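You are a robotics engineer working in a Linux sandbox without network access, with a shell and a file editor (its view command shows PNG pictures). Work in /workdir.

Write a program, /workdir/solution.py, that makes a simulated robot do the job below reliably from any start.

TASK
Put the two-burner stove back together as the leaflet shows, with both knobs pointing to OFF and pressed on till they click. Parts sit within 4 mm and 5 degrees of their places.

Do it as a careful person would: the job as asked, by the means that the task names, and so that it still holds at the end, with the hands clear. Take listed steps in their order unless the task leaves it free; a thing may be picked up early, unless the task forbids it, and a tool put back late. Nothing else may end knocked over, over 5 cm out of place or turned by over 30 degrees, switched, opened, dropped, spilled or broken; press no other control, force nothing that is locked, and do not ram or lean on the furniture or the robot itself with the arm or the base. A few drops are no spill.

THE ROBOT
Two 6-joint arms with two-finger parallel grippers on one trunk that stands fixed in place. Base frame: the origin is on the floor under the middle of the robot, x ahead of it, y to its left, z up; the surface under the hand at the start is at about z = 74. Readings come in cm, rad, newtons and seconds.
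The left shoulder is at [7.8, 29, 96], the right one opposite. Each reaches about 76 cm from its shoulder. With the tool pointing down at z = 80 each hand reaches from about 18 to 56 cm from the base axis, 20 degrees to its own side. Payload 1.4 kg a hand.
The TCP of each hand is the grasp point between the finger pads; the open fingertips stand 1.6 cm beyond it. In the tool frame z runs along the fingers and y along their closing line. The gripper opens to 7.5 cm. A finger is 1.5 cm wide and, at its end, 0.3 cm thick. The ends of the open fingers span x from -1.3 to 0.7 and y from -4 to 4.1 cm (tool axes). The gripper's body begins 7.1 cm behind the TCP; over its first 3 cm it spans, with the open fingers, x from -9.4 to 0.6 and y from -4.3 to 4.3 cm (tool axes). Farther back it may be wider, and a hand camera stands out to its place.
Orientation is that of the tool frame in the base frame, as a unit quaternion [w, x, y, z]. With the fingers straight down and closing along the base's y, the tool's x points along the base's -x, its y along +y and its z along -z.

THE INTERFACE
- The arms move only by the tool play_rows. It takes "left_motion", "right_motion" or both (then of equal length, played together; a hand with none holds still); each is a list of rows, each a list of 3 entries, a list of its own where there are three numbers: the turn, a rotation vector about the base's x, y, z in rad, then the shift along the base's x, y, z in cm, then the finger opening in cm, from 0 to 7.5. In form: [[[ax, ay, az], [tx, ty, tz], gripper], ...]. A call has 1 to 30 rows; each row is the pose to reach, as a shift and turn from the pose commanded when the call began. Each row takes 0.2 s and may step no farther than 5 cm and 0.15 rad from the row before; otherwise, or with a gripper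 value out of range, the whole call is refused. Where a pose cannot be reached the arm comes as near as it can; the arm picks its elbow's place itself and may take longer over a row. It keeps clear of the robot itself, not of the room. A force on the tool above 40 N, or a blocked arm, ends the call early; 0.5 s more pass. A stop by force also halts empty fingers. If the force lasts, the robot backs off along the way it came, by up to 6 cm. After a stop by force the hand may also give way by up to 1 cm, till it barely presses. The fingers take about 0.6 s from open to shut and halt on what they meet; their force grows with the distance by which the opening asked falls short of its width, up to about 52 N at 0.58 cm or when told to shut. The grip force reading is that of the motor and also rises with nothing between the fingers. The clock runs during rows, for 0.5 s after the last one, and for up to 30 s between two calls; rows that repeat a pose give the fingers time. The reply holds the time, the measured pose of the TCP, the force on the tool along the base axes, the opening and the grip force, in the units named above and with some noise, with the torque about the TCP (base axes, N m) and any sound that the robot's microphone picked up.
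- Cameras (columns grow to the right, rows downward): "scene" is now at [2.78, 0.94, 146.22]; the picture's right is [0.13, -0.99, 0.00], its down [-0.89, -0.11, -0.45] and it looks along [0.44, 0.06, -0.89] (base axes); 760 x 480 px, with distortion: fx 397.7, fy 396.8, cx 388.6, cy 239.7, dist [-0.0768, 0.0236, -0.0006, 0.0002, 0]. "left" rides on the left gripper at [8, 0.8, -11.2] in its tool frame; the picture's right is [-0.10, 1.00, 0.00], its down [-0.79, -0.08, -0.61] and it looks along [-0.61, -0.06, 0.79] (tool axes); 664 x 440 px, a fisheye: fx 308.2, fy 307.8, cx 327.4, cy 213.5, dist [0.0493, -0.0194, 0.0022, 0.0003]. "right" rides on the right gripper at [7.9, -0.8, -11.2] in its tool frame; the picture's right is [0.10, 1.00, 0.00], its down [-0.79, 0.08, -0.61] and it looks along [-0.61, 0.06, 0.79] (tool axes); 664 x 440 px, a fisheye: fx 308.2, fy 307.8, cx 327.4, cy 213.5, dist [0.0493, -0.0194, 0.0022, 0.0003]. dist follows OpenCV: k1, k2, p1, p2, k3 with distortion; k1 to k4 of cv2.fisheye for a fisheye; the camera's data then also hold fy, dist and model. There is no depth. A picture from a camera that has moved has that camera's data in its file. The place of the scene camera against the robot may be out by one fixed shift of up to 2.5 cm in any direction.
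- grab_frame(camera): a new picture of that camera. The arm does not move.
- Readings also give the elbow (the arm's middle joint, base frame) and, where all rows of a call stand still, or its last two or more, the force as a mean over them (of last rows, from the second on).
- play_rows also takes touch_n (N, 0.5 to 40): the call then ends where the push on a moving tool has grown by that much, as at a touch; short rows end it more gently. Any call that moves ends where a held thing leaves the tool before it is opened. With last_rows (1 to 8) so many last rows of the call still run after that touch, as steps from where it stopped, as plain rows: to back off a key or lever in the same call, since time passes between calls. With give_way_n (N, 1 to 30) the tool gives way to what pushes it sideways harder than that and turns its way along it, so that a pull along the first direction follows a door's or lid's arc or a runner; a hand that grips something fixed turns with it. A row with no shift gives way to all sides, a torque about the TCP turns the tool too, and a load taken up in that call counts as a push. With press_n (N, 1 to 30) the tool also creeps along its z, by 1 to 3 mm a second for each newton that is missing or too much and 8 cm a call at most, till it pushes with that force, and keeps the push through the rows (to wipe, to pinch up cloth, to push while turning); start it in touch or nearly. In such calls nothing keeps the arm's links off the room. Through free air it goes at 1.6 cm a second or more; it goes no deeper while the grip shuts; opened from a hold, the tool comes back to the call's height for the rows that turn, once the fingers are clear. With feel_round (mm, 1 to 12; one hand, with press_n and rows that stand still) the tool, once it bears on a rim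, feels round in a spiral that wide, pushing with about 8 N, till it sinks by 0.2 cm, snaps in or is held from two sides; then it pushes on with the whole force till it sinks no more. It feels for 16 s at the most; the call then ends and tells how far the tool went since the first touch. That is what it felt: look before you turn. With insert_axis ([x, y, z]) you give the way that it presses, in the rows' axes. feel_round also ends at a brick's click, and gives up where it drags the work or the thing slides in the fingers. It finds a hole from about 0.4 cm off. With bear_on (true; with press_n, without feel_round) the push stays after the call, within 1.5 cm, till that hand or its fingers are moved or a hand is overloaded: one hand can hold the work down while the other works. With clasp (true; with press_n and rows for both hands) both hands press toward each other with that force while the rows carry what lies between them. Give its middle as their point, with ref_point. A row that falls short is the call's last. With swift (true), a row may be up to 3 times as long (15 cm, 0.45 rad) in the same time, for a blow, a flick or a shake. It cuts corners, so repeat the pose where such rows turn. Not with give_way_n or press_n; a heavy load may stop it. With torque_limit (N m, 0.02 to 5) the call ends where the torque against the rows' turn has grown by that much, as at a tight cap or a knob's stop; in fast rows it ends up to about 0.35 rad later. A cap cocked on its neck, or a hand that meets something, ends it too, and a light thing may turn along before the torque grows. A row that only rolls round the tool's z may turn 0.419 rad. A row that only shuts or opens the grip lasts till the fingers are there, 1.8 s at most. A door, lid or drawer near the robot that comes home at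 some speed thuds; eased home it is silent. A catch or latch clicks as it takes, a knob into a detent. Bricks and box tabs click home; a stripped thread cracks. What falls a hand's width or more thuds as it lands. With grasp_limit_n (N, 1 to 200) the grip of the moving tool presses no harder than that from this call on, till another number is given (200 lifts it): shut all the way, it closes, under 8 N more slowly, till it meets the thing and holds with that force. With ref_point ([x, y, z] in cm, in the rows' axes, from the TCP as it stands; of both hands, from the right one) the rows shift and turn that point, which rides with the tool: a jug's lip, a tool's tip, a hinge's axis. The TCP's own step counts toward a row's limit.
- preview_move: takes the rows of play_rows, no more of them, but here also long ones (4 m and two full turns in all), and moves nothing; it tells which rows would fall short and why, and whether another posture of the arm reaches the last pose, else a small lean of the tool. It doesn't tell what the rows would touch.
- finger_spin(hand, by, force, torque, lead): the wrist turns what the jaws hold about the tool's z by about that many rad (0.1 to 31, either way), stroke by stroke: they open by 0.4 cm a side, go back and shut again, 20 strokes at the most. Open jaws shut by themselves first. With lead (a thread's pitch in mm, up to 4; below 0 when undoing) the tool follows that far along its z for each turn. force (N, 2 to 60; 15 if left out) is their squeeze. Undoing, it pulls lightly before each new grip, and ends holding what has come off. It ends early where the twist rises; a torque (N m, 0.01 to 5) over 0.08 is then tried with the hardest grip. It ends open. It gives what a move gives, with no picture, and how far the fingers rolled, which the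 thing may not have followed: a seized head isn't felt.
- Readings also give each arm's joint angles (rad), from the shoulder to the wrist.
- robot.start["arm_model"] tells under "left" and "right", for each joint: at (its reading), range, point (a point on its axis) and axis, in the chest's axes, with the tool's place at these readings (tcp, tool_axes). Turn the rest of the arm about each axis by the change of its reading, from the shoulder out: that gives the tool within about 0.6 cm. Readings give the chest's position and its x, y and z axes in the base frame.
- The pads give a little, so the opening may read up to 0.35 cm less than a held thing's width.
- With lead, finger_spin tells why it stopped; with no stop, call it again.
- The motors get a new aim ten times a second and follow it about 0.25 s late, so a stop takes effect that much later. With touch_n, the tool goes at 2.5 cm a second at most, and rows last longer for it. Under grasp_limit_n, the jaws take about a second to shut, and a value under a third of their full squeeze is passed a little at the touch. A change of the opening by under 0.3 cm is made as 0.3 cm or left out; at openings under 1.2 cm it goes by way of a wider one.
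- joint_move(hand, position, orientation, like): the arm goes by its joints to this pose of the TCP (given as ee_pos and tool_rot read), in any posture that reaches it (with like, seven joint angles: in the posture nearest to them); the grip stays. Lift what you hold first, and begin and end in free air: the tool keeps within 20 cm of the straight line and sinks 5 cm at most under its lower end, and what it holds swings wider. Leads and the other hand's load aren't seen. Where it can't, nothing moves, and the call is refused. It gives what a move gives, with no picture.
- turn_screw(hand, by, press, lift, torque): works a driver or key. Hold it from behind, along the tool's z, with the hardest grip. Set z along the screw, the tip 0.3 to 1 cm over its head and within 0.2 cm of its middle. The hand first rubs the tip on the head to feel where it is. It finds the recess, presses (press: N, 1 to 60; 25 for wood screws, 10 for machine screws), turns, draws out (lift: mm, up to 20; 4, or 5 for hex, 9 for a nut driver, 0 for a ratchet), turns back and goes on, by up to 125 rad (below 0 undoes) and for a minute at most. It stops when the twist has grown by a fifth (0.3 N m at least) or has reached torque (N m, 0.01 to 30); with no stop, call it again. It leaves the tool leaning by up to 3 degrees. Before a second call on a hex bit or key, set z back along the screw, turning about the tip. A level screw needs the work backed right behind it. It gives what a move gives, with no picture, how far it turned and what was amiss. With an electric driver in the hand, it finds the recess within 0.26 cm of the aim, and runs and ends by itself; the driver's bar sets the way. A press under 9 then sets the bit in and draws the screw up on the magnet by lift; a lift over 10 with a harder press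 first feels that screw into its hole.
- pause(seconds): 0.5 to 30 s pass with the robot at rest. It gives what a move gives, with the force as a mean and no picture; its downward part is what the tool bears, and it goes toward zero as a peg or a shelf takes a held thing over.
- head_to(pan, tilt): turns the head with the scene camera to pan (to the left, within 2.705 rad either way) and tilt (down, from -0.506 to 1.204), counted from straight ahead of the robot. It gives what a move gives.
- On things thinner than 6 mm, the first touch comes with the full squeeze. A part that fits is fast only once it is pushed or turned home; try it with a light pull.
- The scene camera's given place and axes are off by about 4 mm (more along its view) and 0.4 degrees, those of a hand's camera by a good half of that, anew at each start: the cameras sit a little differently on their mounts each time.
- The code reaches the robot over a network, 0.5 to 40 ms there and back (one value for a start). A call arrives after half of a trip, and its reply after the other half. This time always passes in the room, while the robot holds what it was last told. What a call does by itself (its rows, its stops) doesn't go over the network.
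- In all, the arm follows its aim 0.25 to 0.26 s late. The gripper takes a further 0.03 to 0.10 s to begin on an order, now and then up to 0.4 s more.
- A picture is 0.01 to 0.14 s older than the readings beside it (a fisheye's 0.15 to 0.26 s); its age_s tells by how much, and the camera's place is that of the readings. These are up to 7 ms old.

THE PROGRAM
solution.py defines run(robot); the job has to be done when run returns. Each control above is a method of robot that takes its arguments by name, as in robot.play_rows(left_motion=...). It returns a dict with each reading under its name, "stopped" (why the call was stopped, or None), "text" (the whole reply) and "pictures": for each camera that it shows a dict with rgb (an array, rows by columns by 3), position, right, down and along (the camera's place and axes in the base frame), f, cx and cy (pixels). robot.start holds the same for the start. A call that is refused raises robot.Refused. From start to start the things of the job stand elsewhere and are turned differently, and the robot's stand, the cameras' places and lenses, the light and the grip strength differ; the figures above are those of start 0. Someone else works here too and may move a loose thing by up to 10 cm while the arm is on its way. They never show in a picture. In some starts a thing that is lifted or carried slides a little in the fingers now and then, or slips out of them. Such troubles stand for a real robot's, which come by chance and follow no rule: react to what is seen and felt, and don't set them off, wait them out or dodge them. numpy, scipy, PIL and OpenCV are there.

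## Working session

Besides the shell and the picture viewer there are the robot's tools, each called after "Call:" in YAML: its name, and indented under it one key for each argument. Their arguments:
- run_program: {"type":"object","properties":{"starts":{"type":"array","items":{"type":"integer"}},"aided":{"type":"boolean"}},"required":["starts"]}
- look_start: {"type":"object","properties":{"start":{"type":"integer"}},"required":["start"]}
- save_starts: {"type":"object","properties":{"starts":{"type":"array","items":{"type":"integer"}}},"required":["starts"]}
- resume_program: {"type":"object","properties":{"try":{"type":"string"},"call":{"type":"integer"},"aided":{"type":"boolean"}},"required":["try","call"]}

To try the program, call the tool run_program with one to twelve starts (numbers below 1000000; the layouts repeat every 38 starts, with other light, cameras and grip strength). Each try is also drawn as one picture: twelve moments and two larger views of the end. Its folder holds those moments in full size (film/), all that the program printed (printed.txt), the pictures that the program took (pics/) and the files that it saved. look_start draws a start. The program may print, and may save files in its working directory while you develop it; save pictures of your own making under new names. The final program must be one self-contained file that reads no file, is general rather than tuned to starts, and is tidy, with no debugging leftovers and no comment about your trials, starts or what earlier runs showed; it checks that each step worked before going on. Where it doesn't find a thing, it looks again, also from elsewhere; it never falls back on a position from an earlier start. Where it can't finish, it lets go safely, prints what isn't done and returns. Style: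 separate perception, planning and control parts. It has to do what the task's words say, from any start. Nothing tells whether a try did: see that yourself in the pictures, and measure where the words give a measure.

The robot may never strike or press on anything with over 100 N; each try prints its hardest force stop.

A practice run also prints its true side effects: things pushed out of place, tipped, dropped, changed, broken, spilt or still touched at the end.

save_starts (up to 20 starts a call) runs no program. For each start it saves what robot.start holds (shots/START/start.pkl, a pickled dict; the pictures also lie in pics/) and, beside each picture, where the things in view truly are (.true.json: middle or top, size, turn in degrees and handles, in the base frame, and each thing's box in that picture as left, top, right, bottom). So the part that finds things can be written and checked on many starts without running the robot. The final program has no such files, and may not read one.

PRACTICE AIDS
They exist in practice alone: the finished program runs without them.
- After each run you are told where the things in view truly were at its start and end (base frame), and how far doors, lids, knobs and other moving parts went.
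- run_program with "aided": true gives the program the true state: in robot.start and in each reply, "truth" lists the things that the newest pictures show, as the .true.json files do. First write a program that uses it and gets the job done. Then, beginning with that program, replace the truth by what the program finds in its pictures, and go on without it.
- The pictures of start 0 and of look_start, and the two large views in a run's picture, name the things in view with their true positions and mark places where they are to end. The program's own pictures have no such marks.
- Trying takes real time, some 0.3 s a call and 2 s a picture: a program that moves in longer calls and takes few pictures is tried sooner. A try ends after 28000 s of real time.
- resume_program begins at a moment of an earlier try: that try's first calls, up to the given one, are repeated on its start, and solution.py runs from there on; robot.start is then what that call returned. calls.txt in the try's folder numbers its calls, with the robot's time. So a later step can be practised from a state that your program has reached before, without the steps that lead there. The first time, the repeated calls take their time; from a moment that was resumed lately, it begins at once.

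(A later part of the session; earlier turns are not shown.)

```bash
cd /workdir/dev && cat src/4_plan.py
```

```text
# ======================================================================================
# Planning: grasps, routes and paths
# ======================================================================================

TILTS = np.array([0, 8, 15, 21, 27, 32, 36, 40, 44, 48, 52, -12, -24]) * DEG
LOOK_HEIGHT = 6.0


@dataclass(eq=False)
class Grasp:
    tool: np.ndarray            # the tool's pose in the part's frame
    width: float                # between the pads while they hold
    opening: float              # on the way in and out
    way_out: np.ndarray         # a shift, in the part's frame, that takes the open fingers clear
    cost: float
    play: tuple                 # how far the part may turn (degrees) and shift in the fingers, in the tool's axes
    exact: bool = True          # whether the part can be seated from this grasp
    shove: float = 0.0          # how far the fingers push the part ahead on their way in

    def doubt(self, tool):
        axes = np.kron(np.eye(2), tool[:3, :3]) * np.multiply(self.play, [DEG] * 3 + [1] * 3)
        return axes @ axes.T

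    @property
    def entry(self):
        """The tool's pose as the fingers begin to shut, in the frame of the part as it lay."""
        return pose(AHEAD * self.shove) @ self.tool

    @property
    def clear(self):
        return pose(self.way_out) @ self.tool

    @property
    def lift(self):
        """How far the lower finger raises the part as it shuts."""
        return self.tool[:3, 1] * np.sign(np.round(self.tool[2, 1], 3)) * (self.opening - self.width) / 2

    def holds(self, width):
        return -min(0.6, self.width / 2) < width - self.width < 0.6


def pinch(shape, point, tip_height, yaw, width, opening, tilt):
    """From above: the pads meet at a point, with the fingers' lowest corner at tip_height."""
    rotation = tool_rotation(yaw, tilt)
    depth = (point[2] - tip_height - Fingers.NEAR * abs(np.sin(tilt))) / np.cos(tilt)
    return Grasp(pose(point - rotation[:, 2] * (Fingers.TIP - depth), rotation), width, opening,
                 UP * (shape.height - tip_height + 0.9), (tilt / (25 * DEG)) ** 2 + (tilt < 0),
                 (2, 5, 2, 0.3, 0.15, 0.3), tilt < 38 * DEG)


def aslant(lower_tip, slant, roll, opening):
    """The tool's pose with one finger over the other, both slanting toward the part's middle."""
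    rotation, upward = tool_rotation(0, slant, roll), np.array([np.cos(slant), 0, np.sin(slant)])
    return pose(lower_tip + upward * opening / 2 - rotation[:, 2] * Fingers.TIP, rotation)


def rim_pinch(roll):
    """One finger under a drip pan's rim and the other over it."""
    tool = aslant((-6.15, 0, 0.35), 56 * DEG, roll, 1.5)
    return Grasp(tool, 0.4, 1.5, -2.6 * tool[:3, 2], 0, (5, 3, 3, 0.25, 0.2, 0.25))


def wall_pinch(shape, roll, slant, shove):
    """One finger under a socket's band and the other in its recess; this reaches farthest."""
    width = (shape.radius - shape.recess_radius) * np.cos(slant) + (shape.height - shape.band_bottom) * np.sin(slant)
    lower_tip = (0.35 * np.tan(slant) - 0.2 - shape.radius, 0, shape.band_bottom - 0.35)
    way_out = np.array([-2.0, 0, (2.0 + shove) / np.tan(slant + 9 * DEG)])
    return Grasp(aslant(lower_tip, slant, roll, width + 0.8), width, width + 0.8, way_out,
                 7 * slant + 1.5 * shove, (8, 4, 4, 0.3, 0.25, 0.3), False, shove)


def grasps_for(shape):
    rolls = (np.pi / 2, -np.pi / 2)
    if shape is PAN:
        return [rim_pinch(roll) for roll in rolls]
    if shape is SUPPORT:
        ways = [((-4.1, 0, 4.75), 3.9, 0, 0.45, 2.5)]
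    elif shape is KNOB:
        ways = [((0, 0, 1.6), 0.95, yaw, 1.06, 2.8) for yaw in (0, np.pi)]
    else:
        middle = (shape.band_bottom + shape.height) / 2 - 0.1
        ways = [((0, 0, middle), shape.band_bottom - 0.2, 0, 2 * shape.radius, min(2 * shape.radius + 1.6, 7.5))]
    grasps = [pinch(shape, *way, tilt) for way, tilt in product(ways, TILTS)]
    if isinstance(shape, Socket):
        grasps += [wall_pinch(shape, *way) for way in product(rolls, (45 * DEG, 54 * DEG), (0, 0.8, 1.5, 2.2))]
    return grasps


@cache
def gripper_points(opening):
    """Points on the outside of the fingers, the gripper's body, the wrist and the camera, in the tool's frame."""
    depth, thickness = np.array(Fingers.THICKNESS + ((-7.0, 2.45),))[::-1].T
    points = [(x, sign * (opening / 2 + share * np.interp(z, depth, thickness)), z)
              for z in (*np.arange(Fingers.TIP, -1.1, -0.45), -1.7, -2.4, -3.1, -3.8, -5.4, -7.0)
              for x in np.linspace(Fingers.NEAR, Fingers.FAR - Fingers.FLARE * (Fingers.TIP - z), 3)
              for sign, share in product((1, -1), (0, 1))]
    points += product(np.linspace(-9.4, 0.6, 5), np.linspace(-4.3, 4.3, 5), (-7.1, -10.1))
    points += [point for z in (-13, -16.5, -20) for point in circle(z, 4, centre=(-HAND_OFFSET, 0), step=3)[:, :3]]
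    points += [(x, y, z) for y in (-2.4, 0, 2.4)
               for x, z in ((10.1, -11.5), (9.2, -10.3), (8.3, -9.1), (5.9, -10.9), (7.7, -13.3), (3.5, -13.5))]
    return np.array(points)


def underside_points(shape):
    reach = shape.radius * (1.42 if shape is SUPPORT else 1)
    return np.vstack([circle(0, reach * share, step=2)[:, :3] for share in (1, 0.6, 0.2)])


def clearance(points, obstacles):
    """About the least distance from points to any obstacle; negative if one lies inside."""
    least, middle = np.inf, points.mean(0)
    for shape, frame in obstacles:
        if norm((frame[:3, 3] - middle)[:2]) < 1.5 * shape.radius + 22:
            local = carried(inv(frame), points)
            least = min(least, min(solid.distance(local).min() for solid in shape.solids))
    return least


def yaw_choices(shape, frame):
    """The poses that a part may be taken to have because it looks the same in each."""
    step = shape.period or 15 * DEG
    return [frame @ upright((0, 0, 0), yaw) for yaw in np.arange(0, 2 * np.pi - 0.01, step)]


@dataclass
class Leg:
    """One carry: a hand takes the part as it lies at source and sets it down at target."""
    hand: str
    grasp: Grasp
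    source: np.ndarray
    target: np.ndarray
    cost: float
    final: bool                 # whether target is the part's seat


class Planner:
    def __init__(self, world, calibrations):
        self.world, self.calibrations = world, calibrations
        self.shunned = []       # (hand, tool pose) where something went wrong

    def obstacles(self, hand, without=None):
        return (self.world.things(without) + self.world.fixtures
                + [(TRUNK, self.calibrations[hand].base), (WALL, pose(self.world.stove[:3, 3]))])

    def shun(self, leg):
        self.shunned += [(leg.hand, frame @ leg.grasp.tool) for frame in (leg.source, leg.target)]

    def reach_cost(self, hand, tool, margin=0.14):
        """Rises as the arm nears a joint's limit or twists its wrist; infinite out of reach."""
        angles = solve_arm(hand, self.calibrations[hand].reading_for(tool))[0]
        room = np.minimum(angles - JOINT_LOW, JOINT_HIGH - angles)
        if room.min() < margin:
            return np.inf
        return 0.25 * angles[5] ** 2 + ((np.maximum(0.5 - room, 0) / 0.3) ** 2).sum()

    def crowding_cost(self, hand, part, frame, tool, opening):
        """Rises as the gripper nears other things while it is at a part; infinite if it meets one."""
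        points, trunk = gripper_points(opening), self.calibrations[hand].base
        placed, obstacles = carried(tool, points), self.obstacles(hand, part)
        beneath = [shape not in (STOVE, PAN, TRAY) and norm((place - frame)[:2, 3]) < 1 for shape, place in obstacles]
        heights = placed[:, 2] - min(self.world.floor_at(frame[:3, 3]), frame[2, 3])
        room = min(clearance(placed, [thing for thing, below in zip(obstacles, beneath) if not below]),
                   heights[points[:, 2] < -7].min() - 0.3)
        part_and_eye = carried(inv(trunk), [frame[:3, 3], carried(tool, (8, 0, -11.2)) + 5 * UP])
        if (room < 0.1 or heights.min() < -0.1 or clearance(placed, compress(obstacles, beneath)) < 0
                or TRUNK.solids[0].hides(part_and_eye[:1], part_and_eye[1], 1.5)[0]):
            return np.inf
        return (max(1.0 - room, 0) / 0.5) ** 2

    def best_stance(self, hand, part, grasp, frame, taking):
        """The cheapest way to hold a part that stands at frame with this grasp, as (cost, part's pose)."""
        grip, best = grasp.entry if taking else grasp.tool, (np.inf, None)
        options = [(self.reach_cost(hand, choice @ grip), choice) for choice in yaw_choices(part.shape, frame)]
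        for cost, choice in sorted(options, key=lambda option: option[0]):
            if cost >= best[0]:
                break
            tool = choice @ grip
            cost += self.crowding_cost(hand, part, frame, tool, grasp.opening)
            cost += min(self.reach_cost(hand, raised(tool, 3)) / 4, 3)
            cost += sum(2.0 for other, before in self.shunned
                        if other == hand and norm(gap(before, tool) / np.repeat([0.3, 3], 3)) < 1)
            best = min(best, (cost, choice), key=lambda option: option[0])
        return best

    def best_leg(self, part, grasps, source, target, final, stances):
        def stance(hand, grasp, frame, taking):
            key = hand, grasp, frame.tobytes(), taking
            if key not in stances:
                stances[key] = self.best_stance(hand, part, grasp, frame, taking)
            return stances[key]
        best = Leg(None, None, None, None, np.inf, final)
        for hand, grasp in product(SIDE, grasps):
            if grasp.cost < best.cost and (grasp.exact or not final):
                taking, start = stance(hand, grasp, source, True)
                if grasp.cost + taking < best.cost:
                    setting, end = stance(hand, grasp, target, False)
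                    if grasp.cost + taking + setting < best.cost:
                        best = Leg(hand, grasp, start, end, grasp.cost + taking + setting, final)
        return best

    def resting_places(self, part):
        """Free places on the stove's top where a part can be set down and taken anew."""
        spots = [(-2, 0), (4, 0), (-9, 12), (-9, -12), (-9, 18), (-9, -18)]
        places = [self.world.stove @ upright((x, y, 0), yaw) for x, y in spots
                  for yaw in (np.arange(4) * np.pi / 2 if part.shape is KNOB else [0])]
        return [place for place in places
                if clearance(carried(raised(place, 0.5), underside_points(part.shape)), self.world.things(part)) > 0.4]

    def next_leg(self, part):
        """The first carry of the cheapest route to the part's seat, or None if there is no route."""
        grasps, stances, goal = grasps_for(part.shape), {}, self.world.stove @ self.world.place_for(part)
        best = self.best_leg(part, grasps, part.pose, goal, True, stances)
        total, detour = best.cost, 4.0
        for place in self.resting_places(part) if total > detour else []:
            first = self.best_leg(part, grasps, part.pose, place, False, stances)
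            if first.cost + detour < total:
                cost = first.cost + detour + self.best_leg(part, grasps, place, goal, True, stances).cost
                if cost < total:
                    best, total = first, cost
        return best if total < np.inf else None

    def path(self, hand, start, end, points):
        """Poses, as the arm reads them, from start to end and as low as is safe; None if there are none."""
        obstacles, calibration = self.obstacles(hand), self.calibrations[hand]
        start, end = calibration.reading_for(start), calibration.reading_for(end)
        for height in np.arange(min(start[2, 3], end[2, 3]), 105, 1.5):
            up, across, down = arch(hand, start, end, height)
            if all(clearance(carried(calibration.true_pose(tool), points), obstacles) > 1.5 for tool in across):
                return up + across + down
        return None


def arch(hand, start, end, height):
    """Poses up from start to a height, across, and down to end, all within reach."""
    first, last = (raised(tool, max(height - tool[2, 3], 0)) for tool in (start, end))
    up = [raised(start, rise) for rise in np.arange(2, height - start[2, 3] - 0.5, 2)]
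    down = [raised(end, rise) for rise in np.arange(0, height - end[2, 3] - 0.5, 2)[::-1]]
    return [[within_reach(hand, tool) for tool in stretch] for stretch in (up, sweep(hand, first, last), down or [end])]


def sweep(hand, start, end):
    """Poses from start to end along an arc round the arm's base."""
    def coordinates(tool):
        swing, offset = bearing(hand, tool[:3, 3]), tool[:3, 3] - arm_base(hand)
        upended = tool[:3, :3] @ tool_rotation(0).T
        yaw = yaw_of(upended)
        return np.r_[swing, norm(offset[:2]), offset[2], wrapped(yaw - swing), turn_of(turn(-UP * yaw) @ upended)]
    first, last = coordinates(start), coordinates(end)
    count = int(max(norm(gap(start, end)[3:]) / 2.5, np.abs(last - first)[3:].max() / 0.15)) + 2
    return [pose(arm_base(hand) + (radius * np.cos(swing), radius * np.sin(swing), height),
                 turn(UP * (swing + yaw)) @ turn(lean) @ tool_rotation(0))
            for swing, radius, height, yaw, *lean in np.linspace(first, last, count)]
```

```bash
cd /workdir/dev && cat src/5_control.py
```

```text
# ======================================================================================
# Control
# ======================================================================================

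class Setback(Exception):
    """A step went wrong in a way that another attempt may mend."""


class Link:
    """Calls the robot and keeps its newest readings."""

    def __init__(self, robot):
        self.robot, self.readings, self.sounds = robot, robot.start, []

    def call(self, name, **arguments):
        try:
            reply = getattr(self.robot, name)(**arguments)
        except self.robot.Refused as refusal:
            raise Setback(refusal) from refusal
        if "left_ee_pos" in reply:
            self.readings = reply
        if reply.get("heard"):
            self.sounds.append(str(reply["heard"]))
        return reply

    @property
    def clicked(self):
        return any(word in sound for sound in self.sounds for word in ("snap", "click"))

    def view(self, camera):
        return View(self.call("grab_frame", camera=camera)["pictures"][camera])


class Arm:
    """Moves one tool to poses in the room and takes pictures with its camera."""
    ROW_SHIFT, ROW_TURN, ROWS = 3.0, 0.13, 30
    MOST_SAG = np.repeat([5 * DEG, 2.0], 3)

    def __init__(self, link, hand):
        self.link, self.hand = link, hand
        self.calibration = Calibration(hand)
        self.mount_error = np.eye(4)
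        self.aim, self.opening = self.reading, min(self.width, 7.5)
        self.sag = np.zeros(6)      # how far from its aim the tool comes to rest

    @property
    def reading(self):
        w, x, y, z = self.link.readings[self.hand + "_tool_rot"]
        return pose(self.link.readings[self.hand + "_ee_pos"], Rotation.from_quat([x, y, z, w]).as_matrix())

    @property
    def tool(self):
        return self.calibration.true_pose(self.reading)

    @property
    def doubt(self):
        return self.calibration.doubt(self.reading)

    @property
    def width(self):
        return self.link.readings[self.hand + "_gripper_width"]

    def play(self, aims, pace=1.0, **options):
        """Lead the aim through poses as the arm reads them. Returns whether a touch ended the move."""
        rows, last = [], self.aim
        for aim in aims:
            step = gap(last, aim)
            count = int(max(norm(step[:3]) / self.ROW_TURN, norm(step[3:]) / self.ROW_SHIFT) / pace) + 1
            rows += [nudged(last, step * (index + 1) / count) for index in range(count)]
            last = aim
        for first in range(0, len(rows), self.ROWS):
            batch = rows[first:first + self.ROWS]
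            motion = [[step[:3].tolist(), step[3:].tolist(), float(self.opening)]
                      for step in (gap(self.aim, row) for row in batch)]
            reply = self.link.call("play_rows", **{self.hand + "_motion": motion}, **options)
            stop = reply["stopped"] or "out of reach" * ("out of reach" in reply["text"])
            self.aim = self.reading if stop else batch[-1]
            if stop and "by as much as was asked" in stop:
                return True
            if stop:
                raise Setback(stop)
        return False

    def follow(self, tools, **options):
        return self.play([nudged(self.calibration.reading_for(tool), -self.sag) for tool in tools], **options)

    def settle(self, tool, run_up=1.8 * UP, tolerance=0.08):
        """Come slowly to a pose along one line, and again, till the sag on that line is allowed for."""
        for share in (0.9, 0.6, 0.5, 0.5, 0.4):
            self.follow([pose(run_up * rest) @ tool for rest in (1, 1, 0.75, 0.5, 0.25, 0)])
            miss = gap(tool, self.tool)
            self.sag = np.clip(self.sag + share * miss, -self.MOST_SAG, self.MOST_SAG)
            if norm(miss[3:5]) < tolerance and abs(miss[5]) < 0.25 and norm(miss[:3]) < 1 * DEG:
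                return

    def lift(self, height, **options):
        self.play([within_reach(self.hand, raised(self.aim, height * share)) for share in (0.33, 0.66, 1)], **options)

    def grip(self, opening, **options):
        self.opening = float(np.clip(opening, 0, 7.5))
        self.play([self.aim], **options)

    def look(self, calibrate_mount=False):
        """A picture from the hand, placed in the room as well as the calibration allows."""
        self.link.call("pause", seconds=0.5)        # the picture is older than the readings
        view, fingers = self.link.view(self.hand), Fingers(self.width)
        view.camera = inv(self.reading) @ view.camera
        if calibrate_mount:
            sighting = fit(view, alone(fingers), np.eye(4), spread(0.15, 0.15, 0.2, 0.2), pivot=view.eye)
            if sighting.score > 0.7:
                self.mount_error = inv(sighting.pose)
        view.camera = self.mount_error @ view.camera
        for hull in fingers.hulls():
            view.leave_out(hull)
        view.camera = self.tool @ view.camera
        return view

    def correct(self, view, correction, doubt_left):
        """Take in that the newest view, and the tool with it, truly lies elsewhere."""
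        self.calibration.learn(self.reading, correction @ self.tool, doubt_left)
        view.camera = correction @ view.camera
```

```bash
cd /workdir/dev && cat src/6_task.py tail.py
```

```text
# ======================================================================================
# The task
# ======================================================================================

TRIAL_OFFSETS = np.array([(0, 0), (0, 0), (0.2, 0), (-0.2, 0), (0, 0.2), (0, -0.2)])
ATTEMPTS = 8


class Unfinished(Exception):
    """The job can't be taken any further."""


@dataclass
class Load:
    part: Part
    grasp: Grasp
    held: np.ndarray            # the part's pose in the tool's frame
    origin: np.ndarray          # where it was taken from


def facing_like(shape, frame, wanted):
    """A part's pose, turned about its own axis as near to a wanted yaw as its symmetry allows."""
    miss = wrapped(yaw_of(wanted) - yaw_of(frame))
    return frame @ upright((0, 0, 0), miss - (wrapped(miss, shape.period) if shape.period else 0))


class Job:
    def __init__(self, robot):
        self.link = Link(robot)
        self.arms = {hand: Arm(self.link, hand) for hand in SIDE}
        self.world = self.planner = self.working = self.load = None

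    def run(self):
        for arm in self.arms.values():
            self.park(arm)
        self.map_table()
        for hand in SIDE:
            self.calibrate(self.take_turn(hand))
        for part in self.world.parts:
            self.install(part)
        for part in self.doubtful_parts():
            part.seated = False
            self.install(part)

    # ---- getting about

    def park(self, arm):
        """Lift a hand and swing it aside, out of the other's way and the scene camera's view."""
        spot = np.array([14, 50 * SIDE[arm.hand], 99])
        end = pose(spot, tool_rotation(bearing(arm.hand, spot)))
        for height in (95, 99, 103):
            with suppress(Setback):
                arm.play(sum(arch(arm.hand, arm.reading, end, height), []))
                return
        raise Unfinished(f"the {arm.hand} arm is blocked")

    def take_turn(self, hand):
        if self.working not in (None, hand):
            self.park(self.arms[self.working])
        self.working = hand
        return self.arms.get(hand)

    def travel(self, arm, end):
        points, load = gripper_points(arm.opening), self.load
        if load is not None:
            points = np.vstack([points, carried(load.held, underside_points(load.part.shape))])
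        aims = self.planner.path(arm.hand, arm.tool, end, points)
        if aims is None:
            raise Setback("no clear way for the hand")
        arm.play(aims, pace=1.0 if load is None else 0.7)

    # ---- looking from above

    def scene_view(self, pan):
        self.take_turn(None)
        self.link.call("head_to", pan=pan, tilt=1.0)
        return self.link.view("scene")

    def map_table(self):
        for pan in (0.0, 0.25, -0.25):
            view = self.scene_view(pan)
            stove = find_stove_from_above(view)
            if stove.score > 0.5:
                break
        else:
            raise Unfinished("the stove isn't in sight")
        world = self.world = World(levelled(stove.pose))
        view.camera = world.stove @ inv(stove.pose) @ view.camera
        world.fixtures = [(TRAY, frame) for frame in find_trays(view, world.stove)] + [(LEAFLET, find_leaflet(view, world.stove))]
        survey(view, world, world.parts)
        self.planner = Planner(world, {hand: arm.calibration for hand, arm in self.arms.items()})

    def placed_scene_view(self, pan):
        """A scene picture whose camera is placed by the stove, unless the stove itself has moved."""
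        view, world = self.scene_view(pan), self.world
        stove = fit(view, world.assembly(), world.stove, spread(0.4, 0.4, 0.5, 0.5))
        note("scene", pan, stove.score, gap(world.stove, stove.pose) * KK)
        if stove.score > 0.4:
            view.camera = world.stove @ inv(stove.pose) @ view.camera
        elif (stove := find_stove_from_above(view)).score > 0.45:
            world.move_stove(upright(np.r_[stove.pose[:2, 3], world.stove[2, 3]], yaw_of(stove.pose)))
        return view

    def look_over_table(self, pan=0.0):
        """Find the loose parts anew; one that doesn't show keeps the pose that it had."""
        view = self.placed_scene_view(pan)
        before = {part: part.pose for part in self.world.parts if not part.seated and not part.home}
        for part in before:
            part.pose = None
        survey(view, self.world, list(before))
        for part, frame in before.items():
            if frame is not None and (part.pose is None or norm((part.pose - frame)[:2, 3]) < 1.5):
                part.pose = frame

    def doubtful_parts(self):
        """Those uppermost parts that the scene camera doesn't show in their places."""
        view, world = self.placed_scene_view(0.0), self.world
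        covered = [part.base for part in world.parts]
        return [part for part in world.parts if part not in covered and not shows_in_place(view, world, part)]

    # ---- looking from a hand

    def calibrate(self, arm):
        """Look at the stove from several postures to learn where the hand truly is."""
        sign, world, sightings = SIDE[arm.hand], self.world, 0
        for x, y, height, yaw, tilt in ((-8, 12, 14, -15, 0), (-5, 6, 11, -10, 20), (-6, 16, 11, -75, 0), (-8, 6, 11, 25, 0)):
            spot = carried(world.stove, (x, sign * y, height))
            tools = [pose(spot + back * (arm_base(arm.hand) - spot) * (1, 1, 0), tool_rotation(sign * yaw * DEG, tilt * DEG))
                     for back in (0, 0.1, 0.2, 0.3)]
            with suppress(Setback):
                self.travel(arm, min(tools, key=lambda tool: round(min(self.planner.reach_cost(arm.hand, tool), 99) / 2)))
            view = arm.look(calibrate_mount=not sightings)
            stove = fit(view, alone(STOVE), world.stove, arm.doubt, pivot=arm.tool[:3, 3], reaches=(3, 2),
                        start=find_stove_from_hand(view, world.stove).pose)
            note("calibrate", arm.hand, stove.score, gap(arm.tool, world.stove @ inv(stove.pose) @ arm.tool) * KK)
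            if stove.score > 0.55:
                arm.correct(view, world.stove @ inv(stove.pose), stove.covariance)
                sightings += 1
        if sightings < 2:
            raise Unfinished(f"the {arm.hand} hand's camera doesn't find the stove")

    def register(self, arm, view, part, place):
        """Correct the arm and its view by the stove and by what a part, now at place, is to rest on."""
        world = self.world
        landmarks = alone(STOVE) + ([(part.base.shape, inv(world.stove) @ part.base.pose)] if part.base else [])
        blockers = [(other.shape, other.pose) for other in world.parts
                    if other.pose is not None and other not in (part, part.base)] + [(part.shape, place)]
        stove = fit_from_around(view, landmarks, world.stove, arm.doubt, blockers, arm.tool[:3, 3], enough=0.6, sizes=(2,))
        note("  stove", gap(arm.tool, world.stove @ inv(stove.pose) @ arm.tool) * KK, stove.score, stove.seen)
        if stove.score > 0.45:
            arm.correct(view, world.stove @ inv(stove.pose), stove.covariance)
        return stove.score > 0.45

    def watch_load(self, arm, over_stove=True):
        """Measure how the held part sits in the fingers. Returns whether the stove was recognised."""
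        view, tool, load = arm.look(), arm.tool, self.load
        seen = follow_part(view, load.part.shape, tool @ load.held, load.grasp.doubt(tool), pivot=tool[:3, 3])
        if seen is not None:
            load.held = inv(tool) @ seen
        return over_stove and self.register(arm, view, load.part, tool @ load.held)

    def locate(self, part, hint):
        """Look for a part till it shows: near a hint with a hand, from above, then everywhere with the hands."""
        spots = [carried(self.world.stove, (x, y, 0)) for x, y in ((22, -38), (-3, -42), (0, 0), (-3, 42), (22, 38))]
        looks = [partial(self.look_over_table, pan) for pan in (0.0, 0.5, -0.5)]
        looks += [partial(self.look_from_hand, part, spot, yaw) for yaw in (0.0, 0.6, -0.6) for spot in spots]
        if hint is not None:
            looks.insert(0, partial(self.look_from_hand, part, hint, 0.0))
        for look in looks:
            with suppress(Setback):
                look()
            if part.pose is not None:
                return
        raise Unfinished(f"the {part.name} isn't in sight")

    def look_from_hand(self, part, spot, yaw):
        arm = self.take_turn("left" if spot[1] > 0 else "right")
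        spot, heading = np.r_[spot[:2], self.world.floor_at(spot)], bearing(arm.hand, spot) + yaw
        arm.opening = 7.5
        self.travel(arm, within_reach(arm.hand, pose(spot + turn(UP * heading) @ (-9, 0, 15), tool_rotation(heading, 20 * DEG))))
        part.pose = find_part(arm.look(), self.world, part, spot, 20)

    # ---- one part

    def install(self, part):
        hint = None
        for _ in range(ATTEMPTS):
            if part.pose is None:
                self.locate(part, hint)
            leg = self.planner.next_leg(part)
            if leg is None:
                note("no route for", part.name, part.pose[:3, 3])
                hint, part.pose = part.pose[:3, 3], None
                continue
            note("==", part.name, leg.hand, "final" if leg.final else "rest", "cost", leg.cost, "tilt", np.arccos(-leg.grasp.tool[2, 2]) / DEG, "w", leg.grasp.width, leg.grasp.shove, "yaws", yaw_of(leg.source) / DEG, yaw_of(leg.target) / DEG)
            arm = self.take_turn(leg.hand)
            try:
                if self.approach(arm, part, leg):
                    self.pick(arm, part, leg)
                    self.put(arm, leg.target, leg.final)
                hint = leg.target[:3, 3]
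            except Setback as reason:
                note("SETBACK", str(reason)[:80], arm.width)
                self.planner.shun(leg)
                hint = self.recover(arm)
                self.look_over_table()
            if part.seated:
                return
        raise Unfinished(f"the {part.name} can't be brought to its place")

    def approach(self, arm, part, leg):
        """Bring the open fingers up to a part. Returns False if the leg doesn't suit what shows there."""
        shape, grasp, world = part.shape, leg.grasp, self.world
        arm.opening = grasp.opening
        self.travel(arm, raised(leg.source @ grasp.clear, 4))
        view = arm.look()
        if part.home and self.register(arm, view, part, part.pose) and self.accept(view, part):
            return False
        seen = find_part(view, world, part, part.pose[:3, 3])
        if self.as_planned(part, seen, leg):
            arm.settle(part.pose @ grasp.clear, self.run_up(part, grasp), 0.3)
            view = arm.look()
            seen = follow_part(view, shape, part.pose, spread(2, 5, 0.3, 0.3), world.things(without=part))
            return self.as_planned(part, find_part(view, world, part, part.pose[:3, 3]) if seen is None else seen, leg)
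        return False

    def as_planned(self, part, seen, leg):
        """Note where a part was seen. Returns whether the leg can still take it from there."""
        if seen is None:
            part.pose, part.home = None, False
            raise Setback("it isn't where it was")
        part.pose = facing_like(part.shape, as_it_lies(seen), leg.source)
        step = gap(leg.source, part.pose)
        note("  seen", step * KK)
        return (norm(step[3:]) < 1.5 and norm(step[:2]) < 7 * DEG and abs(step[2]) < 15 * DEG
                and self.planner.reach_cost(leg.hand, part.pose @ leg.grasp.entry, margin=0.04) < np.inf)

    @staticmethod
    def run_up(part, grasp):
        return part.pose[:3, :3] @ grasp.way_out * 0.5

    def pick(self, arm, part, leg):
        grasp, origin = leg.grasp, part.pose
        arm.settle(origin @ grasp.clear, self.run_up(part, grasp), 0.15)
        touched = arm.follow([origin @ grasp.entry], pace=0.16, touch_n=12)
        arm.grip(0)
        note("  grip", gap(origin @ grasp.entry, arm.tool) * KK, touched, "width", arm.width, grasp.width)
        part.home = False
        if not grasp.holds(arm.width):
            raise Setback("the fingers have missed it")
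        self.load, part.pose = Load(part, grasp, inv(grasp.tool) @ pose(grasp.lift), origin @ pose(AHEAD * grasp.shove)), None
        arm.lift(3)
        self.watch_load(arm, over_stove=False)
        note("  in hand", gap(origin, origin @ grasp.tool @ self.load.held) * KK)

    def put(self, arm, goal, final):
        """Carry the held part to a place on the stove, let go of it and look at it."""
        part = self.load.part
        hover = (part.plunge if final else 0.3) + 0.55
        self.travel(arm, raised(goal @ inv(self.load.held), hover + LOOK_HEIGHT))
        recognised = self.watch_load(arm)
        if final:
            part.home = self.seat(arm, goal, hover, recognised)
        else:
            self.set_down(arm, goal)
        self.release(arm, goal)
        view = arm.look()
        self.register(arm, view, part, goal)
        if not self.accept(view, part):
            part.pose = find_part(view, self.world, part, goal[:3, 3])

    def accept(self, view, part):
        """Take a part as seated if it went home and the picture agrees."""
        seen = see_seated(view, self.world, part) if part.home else None
        if seen is not None:
            part.pose, part.seated = seen, True
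        return part.seated

    def line_up(self, arm, goal):
        """Bring the held part to a pose, by sight. Returns whether the stove was recognised."""
        recognised = False
        for _ in range(3):
            arm.settle(goal @ inv(self.load.held))
            recognised |= self.watch_load(arm)
            miss = gap(arm.tool @ self.load.held, goal)
            note("  servo", miss * KK)
            if norm(miss[3:5]) < 0.13 and abs(miss[5]) < 0.4 and norm(miss[:3]) < 2.5 * DEG:
                break
        return recognised

    def seat(self, arm, goal, hover, recognised):
        """Lower the held part into its seat. Returns whether it went home."""
        load = self.load
        for offset in TRIAL_OFFSETS:
            if not (self.line_up(arm, pose(np.r_[offset, hover]) @ goal) or recognised):
                raise Setback("the stove isn't where it was")
            self.link.sounds.clear()
            touched = arm.follow([pose(np.r_[offset, -0.15]) @ goal @ inv(load.held)], pace=0.16, touch_n=12)
            self.watch_load(arm)
            miss = gap(goal, arm.tool @ load.held)
            note("  down", miss * KK, touched, self.link.readings[arm.hand + "_contact_force"])
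            if miss[5] < 0.5 * load.part.plunge:
                return load.part.shape is not KNOB or self.press_on(arm)
            arm.lift(hover + 0.5, pace=0.3)
        raise Setback("it doesn't go down")

    def press_on(self, arm):
        """Push a knob down its stem. Returns whether it clicked."""
        for force in (20, 26, 30):
            if not self.link.clicked:
                arm.play([arm.aim] * 10, press_n=force, insert_axis=[0, 0, -1])
        return self.link.clicked

    def set_down(self, arm, place):
        """Stand the held part on a level surface."""
        arm.settle(raised(place, 1.0) @ inv(self.load.held), tolerance=0.3)
        arm.follow([raised(place, -0.3) @ inv(self.load.held)], pace=0.16, touch_n=12)

    def release(self, arm, place):
        load, self.load = self.load, None
        load.part.pose = place
        if load.grasp.lift[2] > 0:
            arm.follow([raised(arm.tool, load.grasp.lift[2])])
        arm.grip(min(load.grasp.opening, arm.width + 1.4))
        arm.play([within_reach(arm.hand, pose(place[:3, :3] @ load.grasp.way_out) @ arm.aim)], pace=0.4)
        arm.lift(3, pace=0.4)

    def recover(self, arm):
        """After a setback: put back what is still held, and draw away. Returns where a lost part may lie."""
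        load, lost_at = self.load, None
        if load is not None and arm.width > load.grasp.width / 2:
            with suppress(Setback):
                arm.lift(2, pace=0.4)
                self.travel(arm, raised(load.origin, 3) @ inv(load.held))
                self.set_down(arm, load.origin)
                self.release(arm, load.origin)
        if self.load is not None:
            lost_at, self.load = (arm.tool @ load.held)[:3, 3], None
            if arm.width > load.grasp.width / 2:
                with suppress(Setback):
                    arm.play([raised(arm.aim, self.world.floor_at(lost_at) - lost_at[2])], pace=0.16, touch_n=12)
        with suppress(Setback):
            arm.grip(max(arm.opening, arm.width + 1.4))
            arm.play([within_reach(arm.hand, arm.aim @ pose(-2 * UP))], pace=0.4)
        with suppress(Setback):
            arm.lift(3)
        return lost_at


def run(robot):
    job = Job(robot)
    try:
        job.run()
    except (Unfinished, Setback) as reason:
        parts = parts_in_order() if job.world is None else job.world.parts
        print(f"Stopped: {reason}. Not in place:", ", ".join(part.name for part in parts if not part.seated))
    with suppress(Unfinished):
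        job.take_turn(None)

# ---------------- DEV TAIL ----------------
import pickle, traceback, time
KK = np.r_[[1 / DEG] * 3, 1, 1, 1]
np.set_printoptions(precision=2, suppress=True, linewidth=200)
_LOG, _OUT, _TRUTH = [], [], {}
def note(*a):
    _OUT.append(f"[{len(_LOG)},{sum(e[0]=='grab_frame' for e in _LOG)-1}] " + " ".join(f"{x:.2f}" if isinstance(x, (float, np.floating)) else str(x) for x in a))
class _Rec:
    def __init__(s, r): s.r = r; s.start = r.start; s.Refused = r.Refused
    def __getattr__(s, n):
        def f(**k):
            r = getattr(s.r, n)(**k); _LOG.append((n, k, dict(r, pictures={c: {a: b for a, b in p.items() if a != 'rgb'} for c, p in (r.get('pictures') or {}).items()}), None))
            for t in r.get('truth') or []:
                if t['name'] in ('two-burner stove', 'stove leaflet') or 'tray' in t['name']: continue
                old = _TRUTH.setdefault(t['name'], [])
                if n == 'grab_frame' and not any(np.allclose(o, t['centre'], atol=.3) for o in old):
                    if len(_LOG) > 30: note('      T', t['name'], t['centre'], t.get('tilt'))
                    old.append(t['centre'])
            extra = [l for l in r.get('text', '').split('\n') if any(w in l.lower() for w in ('sound', 'heard', 'click', 'thud', 'reach', 'slid', 'left the'))]
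            extra = [l for l in extra if l != r.get('stopped')]
            if r.get('stopped') or extra: note('   !!', n, (r.get('stopped') or '').split(';')[0], extra)
            return r
        return f
_run = run
def run(robot):
    try: _run(_Rec(robot))
    except Exception: print(traceback.format_exc()[-1500:])
    finally:
        note('cpu', time.process_time())
        open('notes.txt', 'w').write('\n'.join(_OUT) + '\n'); pickle.dump(_LOG, open('log.pkl', 'wb'))
```

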